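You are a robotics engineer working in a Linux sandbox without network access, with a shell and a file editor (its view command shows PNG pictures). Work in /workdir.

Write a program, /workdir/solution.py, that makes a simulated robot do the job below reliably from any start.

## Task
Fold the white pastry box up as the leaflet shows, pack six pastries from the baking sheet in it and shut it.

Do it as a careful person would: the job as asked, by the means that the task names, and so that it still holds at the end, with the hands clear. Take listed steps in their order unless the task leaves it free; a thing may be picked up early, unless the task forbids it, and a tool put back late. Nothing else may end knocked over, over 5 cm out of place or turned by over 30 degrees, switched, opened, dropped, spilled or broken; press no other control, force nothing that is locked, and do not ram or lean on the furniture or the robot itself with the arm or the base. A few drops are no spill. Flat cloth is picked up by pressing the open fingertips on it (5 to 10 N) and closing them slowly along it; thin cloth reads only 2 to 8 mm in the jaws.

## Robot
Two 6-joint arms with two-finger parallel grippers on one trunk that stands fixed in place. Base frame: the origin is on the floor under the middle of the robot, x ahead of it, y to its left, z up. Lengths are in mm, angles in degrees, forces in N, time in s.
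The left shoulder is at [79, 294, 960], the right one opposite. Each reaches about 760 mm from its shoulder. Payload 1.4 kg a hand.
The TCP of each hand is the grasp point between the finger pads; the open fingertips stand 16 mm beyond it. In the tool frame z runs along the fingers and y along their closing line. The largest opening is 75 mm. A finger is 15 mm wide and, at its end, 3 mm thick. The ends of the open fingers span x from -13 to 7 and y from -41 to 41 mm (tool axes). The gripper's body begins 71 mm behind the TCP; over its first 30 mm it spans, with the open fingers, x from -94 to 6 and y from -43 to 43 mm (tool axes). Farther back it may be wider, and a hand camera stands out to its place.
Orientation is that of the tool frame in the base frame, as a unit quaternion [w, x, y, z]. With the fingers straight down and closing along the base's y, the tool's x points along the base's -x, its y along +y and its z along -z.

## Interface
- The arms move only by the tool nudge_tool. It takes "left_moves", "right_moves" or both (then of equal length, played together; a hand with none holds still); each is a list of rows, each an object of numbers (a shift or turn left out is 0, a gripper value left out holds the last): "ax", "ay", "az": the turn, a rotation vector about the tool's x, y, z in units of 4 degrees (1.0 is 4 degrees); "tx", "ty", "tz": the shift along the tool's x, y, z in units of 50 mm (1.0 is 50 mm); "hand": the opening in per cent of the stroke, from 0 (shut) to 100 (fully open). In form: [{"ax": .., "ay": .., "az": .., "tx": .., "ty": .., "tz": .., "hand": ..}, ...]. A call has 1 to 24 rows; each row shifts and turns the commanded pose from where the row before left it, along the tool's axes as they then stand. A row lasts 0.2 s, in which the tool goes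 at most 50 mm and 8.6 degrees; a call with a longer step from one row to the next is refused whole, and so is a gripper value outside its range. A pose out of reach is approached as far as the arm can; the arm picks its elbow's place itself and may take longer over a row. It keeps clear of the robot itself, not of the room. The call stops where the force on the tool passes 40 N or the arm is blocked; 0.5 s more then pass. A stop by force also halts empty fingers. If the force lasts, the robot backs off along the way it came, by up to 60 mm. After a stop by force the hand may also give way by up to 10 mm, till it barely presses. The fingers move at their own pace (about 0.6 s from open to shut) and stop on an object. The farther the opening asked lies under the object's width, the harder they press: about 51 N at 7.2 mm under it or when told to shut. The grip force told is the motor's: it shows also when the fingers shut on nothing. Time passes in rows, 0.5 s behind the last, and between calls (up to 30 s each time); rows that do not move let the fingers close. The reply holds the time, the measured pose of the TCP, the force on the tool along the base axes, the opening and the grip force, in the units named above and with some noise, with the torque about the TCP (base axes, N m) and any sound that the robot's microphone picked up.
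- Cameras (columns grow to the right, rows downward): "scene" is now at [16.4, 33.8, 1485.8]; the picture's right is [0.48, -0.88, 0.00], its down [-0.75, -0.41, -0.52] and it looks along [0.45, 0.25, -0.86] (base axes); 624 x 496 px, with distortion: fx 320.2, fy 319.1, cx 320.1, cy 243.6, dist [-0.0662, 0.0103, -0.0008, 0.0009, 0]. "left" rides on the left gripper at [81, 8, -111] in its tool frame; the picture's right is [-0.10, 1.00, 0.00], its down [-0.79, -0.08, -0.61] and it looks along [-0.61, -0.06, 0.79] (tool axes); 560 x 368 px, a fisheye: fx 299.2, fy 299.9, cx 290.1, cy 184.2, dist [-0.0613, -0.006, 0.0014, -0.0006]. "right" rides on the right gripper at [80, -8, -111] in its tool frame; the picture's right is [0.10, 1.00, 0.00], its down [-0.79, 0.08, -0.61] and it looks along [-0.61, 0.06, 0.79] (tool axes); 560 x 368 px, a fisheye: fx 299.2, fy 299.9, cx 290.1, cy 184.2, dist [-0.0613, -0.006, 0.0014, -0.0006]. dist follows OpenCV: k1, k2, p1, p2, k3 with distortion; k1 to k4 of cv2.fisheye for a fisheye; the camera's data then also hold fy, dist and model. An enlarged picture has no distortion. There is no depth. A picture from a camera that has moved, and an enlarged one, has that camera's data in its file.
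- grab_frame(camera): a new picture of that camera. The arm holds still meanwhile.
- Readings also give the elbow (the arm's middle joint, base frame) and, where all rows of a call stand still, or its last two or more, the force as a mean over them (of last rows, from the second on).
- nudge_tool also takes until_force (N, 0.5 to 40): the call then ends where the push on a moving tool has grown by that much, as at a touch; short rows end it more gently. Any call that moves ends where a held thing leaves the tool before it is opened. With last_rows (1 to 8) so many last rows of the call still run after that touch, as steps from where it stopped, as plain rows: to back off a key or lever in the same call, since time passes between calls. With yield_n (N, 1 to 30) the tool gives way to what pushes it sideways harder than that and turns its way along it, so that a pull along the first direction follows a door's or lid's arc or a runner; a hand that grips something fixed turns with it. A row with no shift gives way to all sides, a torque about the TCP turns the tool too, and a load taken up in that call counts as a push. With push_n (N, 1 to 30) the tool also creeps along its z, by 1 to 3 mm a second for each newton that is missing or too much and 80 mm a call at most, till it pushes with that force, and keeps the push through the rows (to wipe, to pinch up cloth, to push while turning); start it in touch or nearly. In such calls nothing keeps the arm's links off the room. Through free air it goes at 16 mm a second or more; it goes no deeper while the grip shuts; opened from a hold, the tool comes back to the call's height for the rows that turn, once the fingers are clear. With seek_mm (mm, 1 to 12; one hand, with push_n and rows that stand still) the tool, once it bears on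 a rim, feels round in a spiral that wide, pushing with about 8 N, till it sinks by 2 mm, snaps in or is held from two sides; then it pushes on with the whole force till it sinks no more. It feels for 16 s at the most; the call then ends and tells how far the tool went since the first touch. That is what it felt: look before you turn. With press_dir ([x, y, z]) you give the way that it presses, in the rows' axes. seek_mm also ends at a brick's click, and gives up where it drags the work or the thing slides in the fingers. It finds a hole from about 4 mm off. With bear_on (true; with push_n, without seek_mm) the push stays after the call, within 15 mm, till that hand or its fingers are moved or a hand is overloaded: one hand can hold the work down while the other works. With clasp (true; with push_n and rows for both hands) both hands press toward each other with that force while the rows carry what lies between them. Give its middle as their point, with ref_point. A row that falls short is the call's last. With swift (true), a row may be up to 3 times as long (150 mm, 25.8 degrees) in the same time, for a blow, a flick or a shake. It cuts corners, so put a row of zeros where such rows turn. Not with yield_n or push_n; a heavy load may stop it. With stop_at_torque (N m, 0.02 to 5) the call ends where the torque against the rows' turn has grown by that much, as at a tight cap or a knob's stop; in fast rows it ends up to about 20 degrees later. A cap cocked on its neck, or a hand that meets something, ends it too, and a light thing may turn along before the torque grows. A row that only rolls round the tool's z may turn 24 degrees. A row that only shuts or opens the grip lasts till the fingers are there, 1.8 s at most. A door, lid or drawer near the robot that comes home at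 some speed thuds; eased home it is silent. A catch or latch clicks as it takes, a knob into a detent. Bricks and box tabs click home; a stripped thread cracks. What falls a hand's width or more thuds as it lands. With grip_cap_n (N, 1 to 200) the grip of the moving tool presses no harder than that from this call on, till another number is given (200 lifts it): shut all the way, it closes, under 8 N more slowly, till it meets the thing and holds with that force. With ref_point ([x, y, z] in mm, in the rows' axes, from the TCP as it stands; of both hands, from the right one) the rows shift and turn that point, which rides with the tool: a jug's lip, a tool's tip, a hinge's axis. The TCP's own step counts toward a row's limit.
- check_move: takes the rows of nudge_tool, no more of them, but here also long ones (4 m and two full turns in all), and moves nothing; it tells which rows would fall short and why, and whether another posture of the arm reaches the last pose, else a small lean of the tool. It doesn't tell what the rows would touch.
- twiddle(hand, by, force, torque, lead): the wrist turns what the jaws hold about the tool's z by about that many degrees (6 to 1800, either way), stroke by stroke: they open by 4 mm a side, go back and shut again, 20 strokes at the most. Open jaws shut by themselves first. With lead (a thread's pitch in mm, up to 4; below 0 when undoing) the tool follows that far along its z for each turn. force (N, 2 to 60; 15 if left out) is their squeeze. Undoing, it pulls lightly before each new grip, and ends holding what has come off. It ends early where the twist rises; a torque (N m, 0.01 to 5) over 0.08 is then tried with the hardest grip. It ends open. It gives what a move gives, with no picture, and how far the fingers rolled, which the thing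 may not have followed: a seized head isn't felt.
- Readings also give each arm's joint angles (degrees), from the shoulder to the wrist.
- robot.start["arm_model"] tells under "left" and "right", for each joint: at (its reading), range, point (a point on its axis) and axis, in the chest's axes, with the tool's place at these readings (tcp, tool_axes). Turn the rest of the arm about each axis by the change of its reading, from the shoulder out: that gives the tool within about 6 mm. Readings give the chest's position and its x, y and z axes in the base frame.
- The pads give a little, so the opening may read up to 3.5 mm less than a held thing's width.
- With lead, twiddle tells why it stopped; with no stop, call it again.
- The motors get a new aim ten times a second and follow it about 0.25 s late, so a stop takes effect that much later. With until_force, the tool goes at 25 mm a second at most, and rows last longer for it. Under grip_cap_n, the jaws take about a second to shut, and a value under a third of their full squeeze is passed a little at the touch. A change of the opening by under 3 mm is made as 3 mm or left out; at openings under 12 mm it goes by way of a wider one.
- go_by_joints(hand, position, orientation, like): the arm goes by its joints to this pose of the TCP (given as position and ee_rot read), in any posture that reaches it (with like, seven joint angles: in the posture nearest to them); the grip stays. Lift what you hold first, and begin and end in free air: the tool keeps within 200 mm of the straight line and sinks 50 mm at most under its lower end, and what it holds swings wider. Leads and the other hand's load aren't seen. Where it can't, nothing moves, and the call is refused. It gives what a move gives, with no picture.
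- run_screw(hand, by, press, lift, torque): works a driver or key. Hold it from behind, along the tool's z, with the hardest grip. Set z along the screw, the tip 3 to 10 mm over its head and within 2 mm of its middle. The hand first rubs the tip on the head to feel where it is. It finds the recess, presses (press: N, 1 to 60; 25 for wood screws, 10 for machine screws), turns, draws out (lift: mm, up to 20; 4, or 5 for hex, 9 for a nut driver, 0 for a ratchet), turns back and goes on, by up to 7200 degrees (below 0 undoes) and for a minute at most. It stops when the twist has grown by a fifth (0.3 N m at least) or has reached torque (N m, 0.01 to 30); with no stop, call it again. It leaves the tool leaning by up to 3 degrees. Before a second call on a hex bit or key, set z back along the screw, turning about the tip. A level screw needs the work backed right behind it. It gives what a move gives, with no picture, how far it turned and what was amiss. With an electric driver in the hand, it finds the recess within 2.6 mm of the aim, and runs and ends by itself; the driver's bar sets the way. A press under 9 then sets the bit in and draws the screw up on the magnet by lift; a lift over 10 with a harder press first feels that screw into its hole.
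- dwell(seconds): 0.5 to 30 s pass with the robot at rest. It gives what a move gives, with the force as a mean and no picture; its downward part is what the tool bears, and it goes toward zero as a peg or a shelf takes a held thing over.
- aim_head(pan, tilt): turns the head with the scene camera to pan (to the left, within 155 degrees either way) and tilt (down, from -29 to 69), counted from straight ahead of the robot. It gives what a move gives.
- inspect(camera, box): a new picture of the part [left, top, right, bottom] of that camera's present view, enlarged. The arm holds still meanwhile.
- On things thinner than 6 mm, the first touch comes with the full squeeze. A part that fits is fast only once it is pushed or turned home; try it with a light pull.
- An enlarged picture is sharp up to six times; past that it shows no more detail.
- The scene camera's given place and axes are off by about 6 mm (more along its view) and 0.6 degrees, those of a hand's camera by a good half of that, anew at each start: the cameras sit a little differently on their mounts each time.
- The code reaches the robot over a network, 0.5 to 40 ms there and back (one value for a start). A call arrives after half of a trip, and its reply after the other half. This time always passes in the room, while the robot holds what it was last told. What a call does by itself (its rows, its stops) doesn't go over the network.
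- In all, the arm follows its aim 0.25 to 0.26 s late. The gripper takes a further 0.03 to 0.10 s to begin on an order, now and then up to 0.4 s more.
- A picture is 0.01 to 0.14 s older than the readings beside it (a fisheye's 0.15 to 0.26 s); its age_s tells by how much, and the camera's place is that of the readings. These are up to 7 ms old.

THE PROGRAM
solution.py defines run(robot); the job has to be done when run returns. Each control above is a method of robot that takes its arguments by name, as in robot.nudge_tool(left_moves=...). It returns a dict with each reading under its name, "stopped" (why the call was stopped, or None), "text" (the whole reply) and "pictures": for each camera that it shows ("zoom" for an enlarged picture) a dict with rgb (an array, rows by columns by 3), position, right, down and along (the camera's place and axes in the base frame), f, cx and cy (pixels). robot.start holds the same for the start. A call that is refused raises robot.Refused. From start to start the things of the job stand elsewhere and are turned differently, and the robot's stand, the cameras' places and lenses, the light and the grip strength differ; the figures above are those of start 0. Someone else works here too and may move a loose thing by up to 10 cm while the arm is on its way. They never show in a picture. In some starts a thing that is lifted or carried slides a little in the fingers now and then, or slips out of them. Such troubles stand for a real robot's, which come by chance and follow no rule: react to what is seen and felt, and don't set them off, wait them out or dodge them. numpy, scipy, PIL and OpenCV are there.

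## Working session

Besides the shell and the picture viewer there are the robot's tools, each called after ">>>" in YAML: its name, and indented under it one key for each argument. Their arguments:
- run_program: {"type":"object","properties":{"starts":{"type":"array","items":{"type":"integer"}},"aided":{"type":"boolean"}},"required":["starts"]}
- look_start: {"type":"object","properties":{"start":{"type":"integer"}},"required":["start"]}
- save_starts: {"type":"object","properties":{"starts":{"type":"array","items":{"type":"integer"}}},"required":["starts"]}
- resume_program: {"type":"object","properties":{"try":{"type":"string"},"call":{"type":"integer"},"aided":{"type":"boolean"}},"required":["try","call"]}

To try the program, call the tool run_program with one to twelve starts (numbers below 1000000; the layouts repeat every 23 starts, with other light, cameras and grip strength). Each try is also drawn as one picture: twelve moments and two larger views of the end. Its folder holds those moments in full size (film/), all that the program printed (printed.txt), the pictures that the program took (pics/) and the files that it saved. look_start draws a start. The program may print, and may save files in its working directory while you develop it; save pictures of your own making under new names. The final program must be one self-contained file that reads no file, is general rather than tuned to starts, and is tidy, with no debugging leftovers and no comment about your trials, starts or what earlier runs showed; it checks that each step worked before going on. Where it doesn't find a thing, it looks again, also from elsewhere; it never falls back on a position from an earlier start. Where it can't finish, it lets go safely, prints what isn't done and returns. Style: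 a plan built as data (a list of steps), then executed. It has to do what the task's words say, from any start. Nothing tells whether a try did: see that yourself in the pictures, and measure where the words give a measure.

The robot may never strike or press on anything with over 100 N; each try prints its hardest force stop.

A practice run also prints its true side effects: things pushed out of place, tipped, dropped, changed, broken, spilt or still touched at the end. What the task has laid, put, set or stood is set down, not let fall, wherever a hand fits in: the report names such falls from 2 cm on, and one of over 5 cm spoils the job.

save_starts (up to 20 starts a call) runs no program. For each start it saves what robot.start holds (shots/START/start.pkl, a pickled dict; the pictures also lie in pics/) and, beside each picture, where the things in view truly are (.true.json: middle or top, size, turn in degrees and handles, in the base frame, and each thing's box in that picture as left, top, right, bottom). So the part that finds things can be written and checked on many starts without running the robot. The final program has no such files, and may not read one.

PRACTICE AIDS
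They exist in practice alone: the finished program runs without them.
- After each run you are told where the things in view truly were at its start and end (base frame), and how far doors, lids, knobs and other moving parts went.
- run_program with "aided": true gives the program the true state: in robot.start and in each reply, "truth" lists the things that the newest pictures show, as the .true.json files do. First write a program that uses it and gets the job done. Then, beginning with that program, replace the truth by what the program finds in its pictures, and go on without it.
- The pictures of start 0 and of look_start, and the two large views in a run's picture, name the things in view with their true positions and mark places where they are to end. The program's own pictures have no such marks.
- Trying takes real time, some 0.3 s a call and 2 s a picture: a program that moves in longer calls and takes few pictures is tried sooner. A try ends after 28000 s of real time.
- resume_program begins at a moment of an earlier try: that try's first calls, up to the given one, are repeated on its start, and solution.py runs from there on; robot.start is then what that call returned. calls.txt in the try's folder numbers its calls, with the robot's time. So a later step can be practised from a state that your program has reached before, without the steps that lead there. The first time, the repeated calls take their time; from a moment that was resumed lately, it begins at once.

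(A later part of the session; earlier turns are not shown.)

View /tmp/m.png

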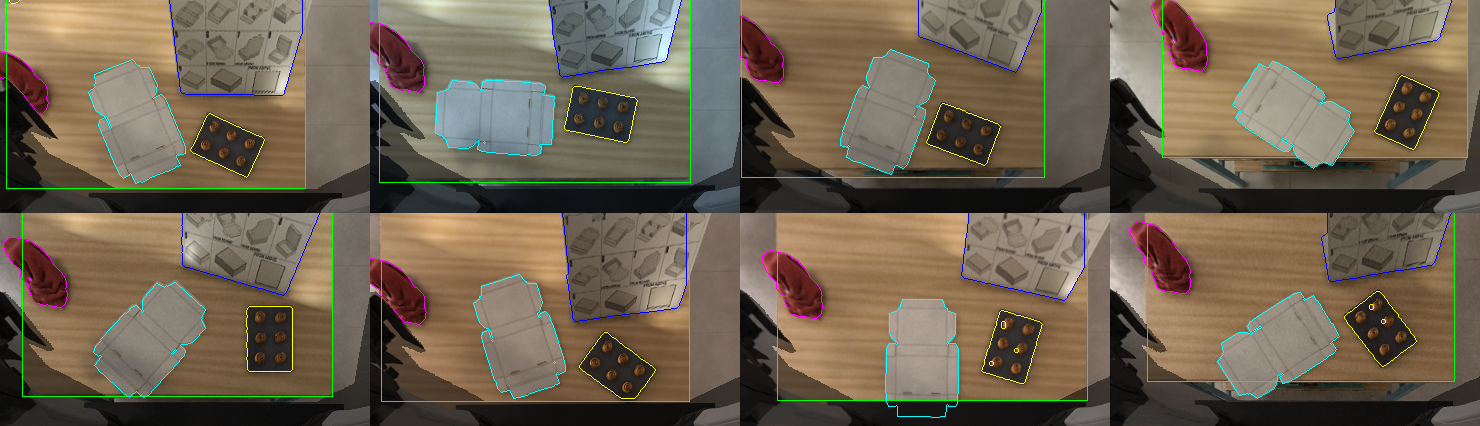

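```bash
cd /workdir; wc -l src/*.py dev/devlib.py dev/fake.py; cat dev/mk; cat src/a_base.py src/b_arm.py
```

```text
    67 src/a_base.py
   443 src/b_arm.py
   197 src/c_box.py
   348 src/d_see.py
   246 src/e_eyes.py
   538 src/f_hands.py
   183 src/g_plan.py
   128 dev/devlib.py
    94 dev/fake.py
  2244 total
#!/bin/bash
# mk 'python settings'  -> development build;  mk final -> clean build
cd /workdir
if [ "$1" = final ]; then cat src/[a-z]_*.py | grep -v '  #D$' > solution.py
else (cat src/[a-z]_*.py dev/devlib.py; echo '# ---- launch'; echo "$1") > solution.py; fi
python3 -c "exec(compile(open('solution.py').read(),'solution.py','exec'))" && echo built
"""Fold the white pastry box up, pack six pastries in it and shut it.

Lengths are in mm, angles in degrees, forces in N. The box frame has u toward the box's right side,
v toward its lid and w up from the table, with the origin under the middle of its base.
"""
from contextlib import suppress
from copy import copy
from dataclasses import dataclass, field, replace
from itertools import product

import cv2
import numpy as np
from scipy.optimize import least_squares
from scipy.spatial import ConvexHull, cKDTree
from scipy.spatial.transform import Rotation

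X, Y, Z = np.eye(3)


class Failed(Exception):
    """A step cannot be done or did not work."""


class OutOfReach(Failed):
    """A hand cannot get where it is needed."""


class Stopped(Failed):
    """The robot ended a move early."""


def vec(*values):
    return np.array(values, float)


def unit(a):
    return a / np.linalg.norm(a, axis=-1, keepdims=True)


def turn(rotvec):
    return cv2.Rodrigues(np.radians(np.asarray(rotvec, float)))[0]


def turn_of(matrix):
    return np.degrees(Rotation.from_matrix(matrix).as_rotvec())


def wrap(angle):
    return (angle + 180) % 360 - 180


def cross(a, b):
    a, b = np.asarray(a), np.asarray(b)
    return a[..., [1, 2, 0]] * b[..., [2, 0, 1]] - a[..., [2, 0, 1]] * b[..., [1, 2, 0]]


def frame(along, closing):
    """Tool axes with the fingers along one direction, closing as near to the other as can be."""
    z = unit(along)
    x = unit(cross(closing, z))
    return np.column_stack([x, cross(z, x), z])


def downward(heading=0.0, pitch=0.0, lean=0.0):
    """Tool axes: fingers down, closing across the heading, pointing ahead by pitch and to the left by lean."""
    return turn(Z * heading) @ turn(X * lean) @ turn(-Y * pitch) @ np.diag([-1.0, 1.0, -1.0])


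# ---------------------------------------------------------------- arms

JOINTS = [0, 1, 3, 4, 5, 6]
STIFFNESS = np.radians([80, 80, 80, 10, 10, 10])     # N m per degree
DEAD_BAND = vec(0.2, 0.45, 0.5, 0.42, 0.3, 0.32)     # what friction keeps a joint short of its aim
FLEX = 0.08 / STIFFNESS                              # give that the motors' readings do not show
TORQUE_NOISE = vec(0.7, 1, 1, 0.1, 0.1, 0.1)
AMPLE = 12.0                                         # a margin to the joints' ends past which more is no better
ELBOW_STRAIGHT = 14.0
STROKE = 75.0
TIP = vec(0, 0, 16)
TABLE = 740.0
HOVER = TABLE + 110
MOUNT_FRONT, MOUNT_TOP = 150.0, 895.0                # the plate that carries the arms
FINGER = np.array([(x, y, z) for z, wide, thick in ((16, 5, 2.5), (2, 16, 4), (-12, 28, 6), (-35, 56, 16), (-58, 85, 25))
                   for x in np.linspace(-wide, 6, 2 + wide // 30) for y in (0, thick)], float)
BULK = np.array([(x, y, z) for x in (-94, -60, -27, 6) for y in (-45, -15, 15, 45) for z in (-68, -100, -135)]
                + [(x, y, z) for x in (70, 106) for y in (-25, 0, 25) for z in (-102, -138)] + [(20, 0, -150), (45, 0, -140)]
                + [(-44 + 45 * np.cos(a), 45 * np.sin(a), z) for a in np.arange(8) * np.pi / 4 for z in range(-165, -290, -30)])


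@dataclass
class Aim:
    """The tool's point `at` lies on `point`; there it pushes on the world with `force` and twists it with `torque`."""
    point: np.ndarray
    axes: np.ndarray
    gap: float = None
    at: np.ndarray = field(default_factory=TIP.copy)
    force: np.ndarray = field(default_factory=lambda: np.zeros(3))
    torque: np.ndarray = field(default_factory=lambda: np.zeros(3))

    def about(self, at):
        """The same pose, told by another point of the tool."""
        return replace(self, point=self.point + self.axes @ (at - self.at), at=at)

    def shifted(self, shift, **changes):
        return replace(self, point=self.point + shift, **changes)

    def turned(self, origin, rotvec, **changes):
        step = turn(rotvec)
        return replace(self, point=origin + step @ (self.point - origin), axes=step @ self.axes, **changes)

    def back(self, distance, **changes):
        """Drawn back along the fingers."""
        return self.shifted(-distance * self.axes[:, 2], **changes)

    def idle(self):
        return replace(self, force=np.zeros(3), torque=np.zeros(3))

    def tcp(self):
        return self.point - self.axes @ self.at

    def hull(self):
        """Points on the outside of the gripper, its camera and its wrist."""
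        finger = FINGER + Y * (self.gap or 0) / 2
        return np.vstack([finger, finger * vec(1, -1, 1), BULK]) @ self.axes.T + self.tcp()

    def bulk(self):
        """The hull without the fingers' ends."""
        points = self.hull()
        return points[(points - self.tcp()) @ self.axes[:, 2] < -30]

    def off_plate(self):
        points = self.bulk()
        return np.maximum(points[:, 0] - MOUNT_FRONT, points[:, 2] - MOUNT_TOP).min() > 15

    def clearance(self, points):
        """About how far the points are from the hand."""
        x, y, z = ((points - self.tcp()) @ self.axes).T
        y, half = np.abs(y), (self.gap or 0) / 2
        wide, thick = np.interp(-z, [-16, 12, 58], [5, 28, 88]), np.interp(-z, [-16, 12, 55], [2.5, 6, 25])
        parts = [(x - 6, (-wide - x) * 0.7, half - y, y - half - thick, z - 16, -71 - z),
                 (x - 8, -94 - x, y - 45, z + 66, -140 - z),
                 (x - 106, 70 - x, y - 25, z + 102, -140 - z),
                 (x - 70, -x, y - 12, z + 130, -160 - z),
                 (np.hypot(x + 44, y) - 45, z + 135, -290 - z)]
        return min(np.max(part, axis=0).min(initial=999) for part in parts)

    def toward(self, other, share):
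        def mix(a, b):
            return a + (b - a) * share
        axes = turn(turn_of(other.axes @ self.axes.T) * share) @ self.axes
        return Aim(mix(self.point, other.point), axes, mix(self.gap, other.gap), mix(self.at, other.at),
                   mix(self.force, other.force), mix(self.torque, other.torque))


class Arm:
    """Kinematics of one arm, its measured errors, and what it was last told."""

    def __init__(self, start, name):
        model = start["arm_model"][name]
        chest, origin = np.array(start["chest axes"]).T, np.array(start["chest position"])
        self.name = name
        self.side = 1 if name == "left" else -1
        self.home = np.array(model["at"], float)[JOINTS]
        self.range = np.array(model["range"], float)[JOINTS]
        self.range[2, 0] = ELBOW_STRAIGHT
        self.points = np.array(model["point"])[JOINTS] @ chest.T + origin
        self.spins = unit(np.array(model["axis"])[JOINTS] @ chest.T)
        self.home_tcp = chest @ np.array(model["tcp"]) + origin
        self.home_axes = Rotation.from_matrix(chest @ np.array(model["tool_axes"]).T).as_matrix()
        self.offset = np.zeros(6)
        self.mount = np.zeros(6)
        self.room = None
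        self.tightest = AMPLE
        self.read(start)
        self.adopt()
        camera, (tcp, axes) = start["pictures"][name], self.chain(self.q)[:2]
        frame = Rotation.from_matrix(np.column_stack([camera["right"], camera["down"], camera["along"]])).as_matrix()
        self.camera = axes.T @ (camera["position"] - tcp), axes.T @ frame

    def chain(self, q):
        """TCP, tool axes, and each joint's place and axis."""
        axes, shift, points, spins = np.eye(3), np.zeros(3), [], []
        for point, spin, angle in zip(self.points, self.spins, q - self.home):
            points.append(axes @ point + shift)
            spins.append(axes @ spin)
            step = turn(spin * angle)
            shift = shift + axes @ (point - step @ point)
            axes = axes @ step
        return axes @ self.home_tcp + shift, axes @ self.home_axes, np.array(points), np.array(spins)

    def solve(self, tcp, axes, q, margin=0.0):
        """Joint angles near q that give the pose with that margin to the joints' ends, or None."""
        low, high = self.range[:, 0] + margin, self.range[:, 1] - margin
        for _ in range(40):
            place, frame, points, spins = self.chain(q)
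            error = np.r_[tcp - place, 200 * np.radians(turn_of(axes @ frame.T))]
            if np.linalg.norm(error) < 0.03:
                return q
            jacobian = np.vstack([cross(spins, place - points).T, 200 * spins.T])
            step = np.degrees(np.linalg.solve(jacobian.T @ jacobian + 30 * np.eye(6), jacobian.T @ error))
            after = np.clip(q + step * min(1.0, 20 / np.abs(step).max()), low, high)
            if np.abs(after - q).max() < 1e-4:
                break
            q = after
        return None

    def levers(self, q, at):
        """Joint torques (N m) for each newton at the tool's point `at`."""
        tcp, axes, points, spins = self.chain(q)
        return cross(spins, tcp + axes @ at - points) / 1000

    def sag(self, q):
        tcp, axes, points, spins = self.chain(q)
        masses = [(1, 1.47, (points[1] + points[2]) / 2), (2, 0.98, (points[2] + points[3]) / 2),
                  (3, 0.47, points[4]), (4, 0.4, points[5]), (5, 0.7, tcp + axes @ vec(-26, 0, -93))]
        torque = np.zeros(6)
        for last, mass, centre in masses:
            torque[:last + 1] -= 9.81e-3 * mass * cross(spins, centre - points)[:last + 1, 2]
        return FLEX * torque

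    def note(self, tcp, axes, near):
        exact = self.solve(tcp, axes, near, -5)
        self.q = near if exact is None else exact

    def read(self, reply):
        w, x, y, z = reply[self.name + "_ee_rot"]
        self.note(np.array(reply[self.name + "_position"], float), Rotation.from_quat([x, y, z, w]).as_matrix(),
                  np.array(reply[self.name + "_joint angles"], float)[JOINTS])
        self.gap = float(reply[self.name + "_finger_gap"])

    def adopt(self):
        """Take the pose as read for the commanded one."""
        self.told = self.due = self.wanted = self.q.copy()
        self.slack = np.zeros(6)
        self.aim = Aim(*self.pose(), self.gap)

    def load(self):
        """Joint torques with which the arm presses on something."""
        return STIFFNESS * (self.told - self.slack - self.q)

    def true_angles(self):
        return self.q + self.offset + self.sag(self.q) - FLEX * self.load()

    def pose(self, at=TIP):
        """Where the tool's point `at` truly is, and the tool's axes."""
        tcp, axes = self.chain(self.true_angles())[:2]
        return tcp + axes @ at, axes

    def push(self, at=None):
        """The force that the tool puts on the world, reckoned from how far the joints trail."""
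        levers = self.levers(self.q, self.aim.at if at is None else at)
        return np.linalg.lstsq(levers / TORQUE_NOISE[:, None], self.load() / TORQUE_NOISE, rcond=None)[0]

    def bearing(self, point):
        return np.degrees(np.arctan2(*(point - self.points[0])[1::-1]))

    def middle(self, point):
        """A posture in the middle of the joints' ranges that faces the point."""
        wrist = self.chain(np.r_[self.home[:4], 90, 0])[0]
        return vec(self.home[0] + self.spins[0, 2] * wrap(self.bearing(point) - self.bearing(wrist)), 35, 95, 40, 90, 0)

    def angles_for(self, aim, near=None, margin=4.0):
        """The readings at which the tool is truly at the aim, and the torques for its force; None out of reach."""
        q = self.solve(aim.tcp(), aim.axes, self.middle(aim.point) if near is None else near + self.offset, -4)
        if q is None:
            return None
        torque = self.levers(q, aim.at) @ aim.force + self.chain(q)[3] @ aim.torque
        q = q - self.offset - self.sag(q) + FLEX * torque
        for angles in (q, q + torque / STIFFNESS):
            if np.any(angles < self.range[:, 0] + margin) or np.any(angles > self.range[:, 1] - margin):
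                return None
        return q, torque

    def row(self, gap):
        """The next row toward the joint angles that are due."""
        tcp, axes = self.chain(self.told)[:2]
        for share in 0.8 ** np.arange(20):
            told = self.due if share == 1 else self.told + share * (self.due - self.told)
            new_tcp, new_axes = self.chain(told)[:2]
            shift, angle = axes.T @ (new_tcp - tcp), turn_of(axes.T @ new_axes)
            if np.linalg.norm(shift) < 49 and np.linalg.norm(angle) < 8.4:
                break
        self.told = told
        row = dict(zip(("tx", "ty", "tz", "ax", "ay", "az"), map(float, np.r_[shift / 50, angle / 4])))
        row["hand"] = float(np.clip(100 * gap / STROKE, 0, 100))
        return row

    def steps_to(self, aim, pace):
        """Number of rows from the last aim to this one."""
        shift = np.linalg.norm(aim.tcp() - self.aim.tcp()) + 2.5 * np.linalg.norm(aim.force - self.aim.force)
        angle = np.linalg.norm(turn_of(aim.axes @ self.aim.axes.T)) + 0.9 * np.linalg.norm(aim.force - self.aim.force)
        return int(np.ceil(max(shift / pace, angle / min(7.0, 0.5 * pace), 1)))

    def rows_to(self, aim, count):
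        """Rows to the aim, with what friction and the wanted force take added to the command."""
        start = self.aim
        if abs(start.at[1] - aim.at[1]) > abs(start.gap - aim.gap) / 2 + 1 or np.any(start.at[::2] != aim.at[::2]):
            start = start.about(aim.at)
        rows = []
        for share in np.arange(1, count + 1) / count:
            between = start.toward(aim, share)
            found = self.angles_for(between, self.wanted, 0.8)
            if found is None:
                raise OutOfReach(f"the {self.name} hand cannot reach {between.point.round()}")
            rows.append(self.row_for(*found, between.gap))
        self.aim = aim
        return rows

    def row_for(self, q, torque, gap):
        self.slack = np.clip(self.slack + 4 * (q - self.wanted), -DEAD_BAND, DEAD_BAND)
        self.wanted = q
        self.due = q + torque / STIFFNESS + self.slack
        return self.row(gap)

    def clear(self, aim, spare=7):
        """Whether the hand keeps off the robot's plate, the table and the other things on it."""
        return aim.off_plate() and (self.room is None or self.room.spare(aim.bulk()) > spare)

    def freed(self, aim, floor, things):
        """The nearest aim, higher or nearer to the shoulder, at which the hand is in free air and not under that floor."""
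        inward = unit((self.points[0] - aim.point) * vec(1, 1, 0))
        lift = max(floor - aim.point[2], 0)
        for up, back in sorted(product(range(0, 130, 16), range(0, 130, 20)), key=sum):
            moved = aim.shifted(Z * (lift + up) + inward * back)
            if self.clear(moved, 15) and moved.clearance(things) > 8 and self.angles_for(moved):
                return moved
        return aim

    def swing_to(self, aim, things):
        """Aims on the way that the joints take to this one, kept as high as the lower end and clear of the things."""
        found = self.angles_for(aim)
        if found is None:
            raise OutOfReach(f"the {self.name} hand cannot reach {aim.point.round()}")
        start, end = self.wanted + self.offset + self.sag(self.wanted), found[0] + self.offset + self.sag(found[0])
        count = max(int(np.ceil(np.abs(end - start).max() / 9)), 1)
        floor = min(self.aim.about(TIP).point[2], aim.about(TIP).point[2])
        poses = [self.chain(start + (end - start) * share)[:2] for share in np.arange(1, count) / count]
        return [self.freed(Aim(tcp + axes @ TIP, axes, aim.gap), floor, things) for tcp, axes in poses] + [aim]

    def margin(self, aims):
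        """How far the joints stay from their ends on the way through the aims; below 0 where one is out of reach."""
        least, near = 90.0, None
        for aim in aims:
            found = self.angles_for(aim, near, 0.0) if self.clear(aim) else None
            if found is None:
                return -1.0
            near = found[0]
            told = near + found[1] / STIFFNESS
            if not Aim(*self.chain(told)[:2], aim.gap, np.zeros(3)).off_plate():
                return -1.0
            low, high = np.minimum(near, told) - self.range[:, 0], self.range[:, 1] - np.maximum(near, told)
            least = min(least, *low, *high, low[2] ** 2 / 100)      # the last goes with what the arm can still stretch
        return least

    def best(self, options, aims_of, others=(), things=None):
        """The first option whose aims leave ample room to the joints' ends and to the other hand's aims, else the roomiest."""
        tree = cKDTree(np.vstack([aim.hull() for aim in others])) if others else None
        chosen, most = None, 2.0
        for option in options:
            aims = aims_of(option)
            score = min(AMPLE, (min(tree.query(aim.hull())[0].min() for aim in aims) - 22) / 2) if others else AMPLE
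            if things is not None and score > most:
                score = min(score, 1.5 * min(aim.clearance(things) for aim in aims))
            score = min(score, self.margin(aims)) if score > most else score
            if score > most:
                chosen, most = option, score
            if most >= AMPLE:
                break
        if chosen is None:
            raise OutOfReach(f"the {self.name} hand finds no way to the work")
        self.tightest = min(self.tightest, most)
        return chosen

    def over(self, aim, height):
        """The aim raised toward that height as far as the arm reaches, without its force."""
        free = aim.idle()
        lifts = (free.shifted(Z * lift) for lift in np.arange(height - aim.point[2], 0, -8))
        return next((lifted for lifted in lifts if self.angles_for(lifted, None, 5)), free)

    def miss(self):  #D
        return self.pose(self.aim.at)[0] - self.aim.point  #D

    def here(self):
        """An idle aim at the pose that the tool has."""
        return Aim(*self.pose(), self.aim.gap)


class Body:
    """Both arms, and the calls that move them."""

    def __init__(self, robot):
        self.robot = robot
        self.left, self.right = Arm(robot.start, "left"), Arm(robot.start, "right")
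        self.arms = (self.left, self.right)
        self.reply = robot.start
        self.things = np.zeros((0, 3))      # points that a hand on its way has to clear

    def other(self, arm):
        return self.right if arm is self.left else self.left

    def take(self, reply):
        self.reply = reply
        for arm in self.arms:
            arm.read(reply)

    def play(self, rows, **options):
        for first in range(0, max(map(len, rows.values())), 24):
            moves = {arm.name + "_moves": part[first:first + 24] for arm, part in rows.items()}
            self.take(self.robot.nudge_tool(**moves, **options))
            if "ound" in self.reply["text"] or "heard" in self.reply["text"]: log("SOUND", [l for l in self.reply["text"].split("\n") if "ound" in l or "heard" in l])  #D
            if "short by" in self.reply["text"]: log("SHORT", [l for l in self.reply["text"].split("\n") if "short by" in l])  #D
            if self.reply["stopped"]:
                for arm in rows:
                    arm.adopt()
                raise Stopped(f"a move was {self.reply['stopped']}")

    def move(self, paths, pace=35.0, rest=0, **options):
        """Lead each arm through its list of aims; the lists' items are reached together."""
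        saved = {arm: dict(vars(arm)) for arm in paths}
        rows = {arm: [] for arm in paths}
        try:
            for index in range(max(map(len, paths.values()))):
                aims = {arm: path[min(index, len(path) - 1)] for arm, path in paths.items()}
                aims = {arm: aim if aim.gap is not None else replace(aim, gap=arm.aim.gap) for arm, aim in aims.items()}
                count = max(arm.steps_to(aim, pace) for arm, aim in aims.items())
                for arm, aim in aims.items():
                    rows[arm] += arm.rows_to(aim, count)
        except Failed:
            for arm, state in saved.items():
                vars(arm).update(state)
            raise
        while any(arm.told is not arm.due for arm in paths):
            for arm in paths:
                rows[arm].append(arm.row(arm.aim.gap))
        self.play({arm: part + [{"hand": part[-1]["hand"]}] * rest for arm, part in rows.items()}, **options)

    def go(self, arm, *aims, **options):
        self.move({arm: list(aims)}, **options)

    def persist(self, paths, **options):
        """Move on although the card gives way between the fingers or holds a hand back."""
        for _ in range(3):
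            with suppress(Stopped):
                return self.move(paths, **options)
            log("  persist", self.reply["stopped"])  #D

    def insist(self, arm, aim, **options):
        self.persist({arm: [aim]}, **options)

    def guide(self, arm, aim, drift, ways, rounds=2, pace=12):
        """Go to the aim and make up what the tool misses it by along those ways; returns the new allowance."""
        for _ in range(rounds):
            self.insist(arm, aim.shifted(drift), pace=pace)
            miss = ways @ (arm.pose(aim.at)[0] - aim.point)
            drift = drift - 0.8 * miss @ ways
            if np.linalg.norm(miss) < 3:
                break
        return drift

    def travel(self, goals, rest=0):
        """Swing each arm through free air to its aim."""
        for arm in goals:
            if np.abs(arm.told - arm.q).max() > 2:
                log("ASTRAY", arm.name, arm.told - arm.q)  #D
                arm.adopt()
        self.move({arm: arm.swing_to(aim, self.things) for arm, aim in goals.items()}, pace=45, rest=rest)

    def park(self, *arms):
        """Lift the hands off the work and swing them out of the head's view."""
        goals = {arm: Aim(vec(290, arm.side * 520, TABLE + 200), downward(arm.side * 35, 15), STROKE) for arm in arms}
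        goals = {arm: aim for arm, aim in goals.items() if np.linalg.norm(arm.aim.point - aim.point) > 40}
        for arm in goals:
            if arm.aim.point[2] < HOVER - 10:
                self.go(arm, arm.over(arm.aim, HOVER))
        if goals:
            self.travel(goals)

    def wait(self, seconds):
        self.take(self.robot.dwell(seconds=seconds))

    def grips(self, arm, least, most):
        return least < arm.gap < most


class Rehearsal(Body):
    """Stands in for the robot to find out whether moves are in reach; nothing moves."""

    def __init__(self, body):
        super().__init__(body.robot)
        self.left, self.right = self.arms = tuple(map(copy, body.arms))
        self.things = body.things
        for arm in self.arms:
            arm.tightest = AMPLE

    def move(self, paths, **_):
        for arm, path in paths.items():
            for aim in path:
                found = arm.angles_for(aim, arm.wanted, 1.5)
                if found is None:
                    raise OutOfReach(f"the {arm.name} hand cannot reach {aim.point.round()}")
                arm.q = arm.wanted = found[0]
                arm.told, arm.slack = found[0] + found[1] / STIFFNESS, np.zeros(6)
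                arm.aim = aim if aim.gap is not None else replace(aim, gap=arm.aim.gap)
                arm.gap = max(arm.aim.gap, CARD)

    def wait(self, seconds):
        pass

    def grips(self, arm, least, most):
        return True
```

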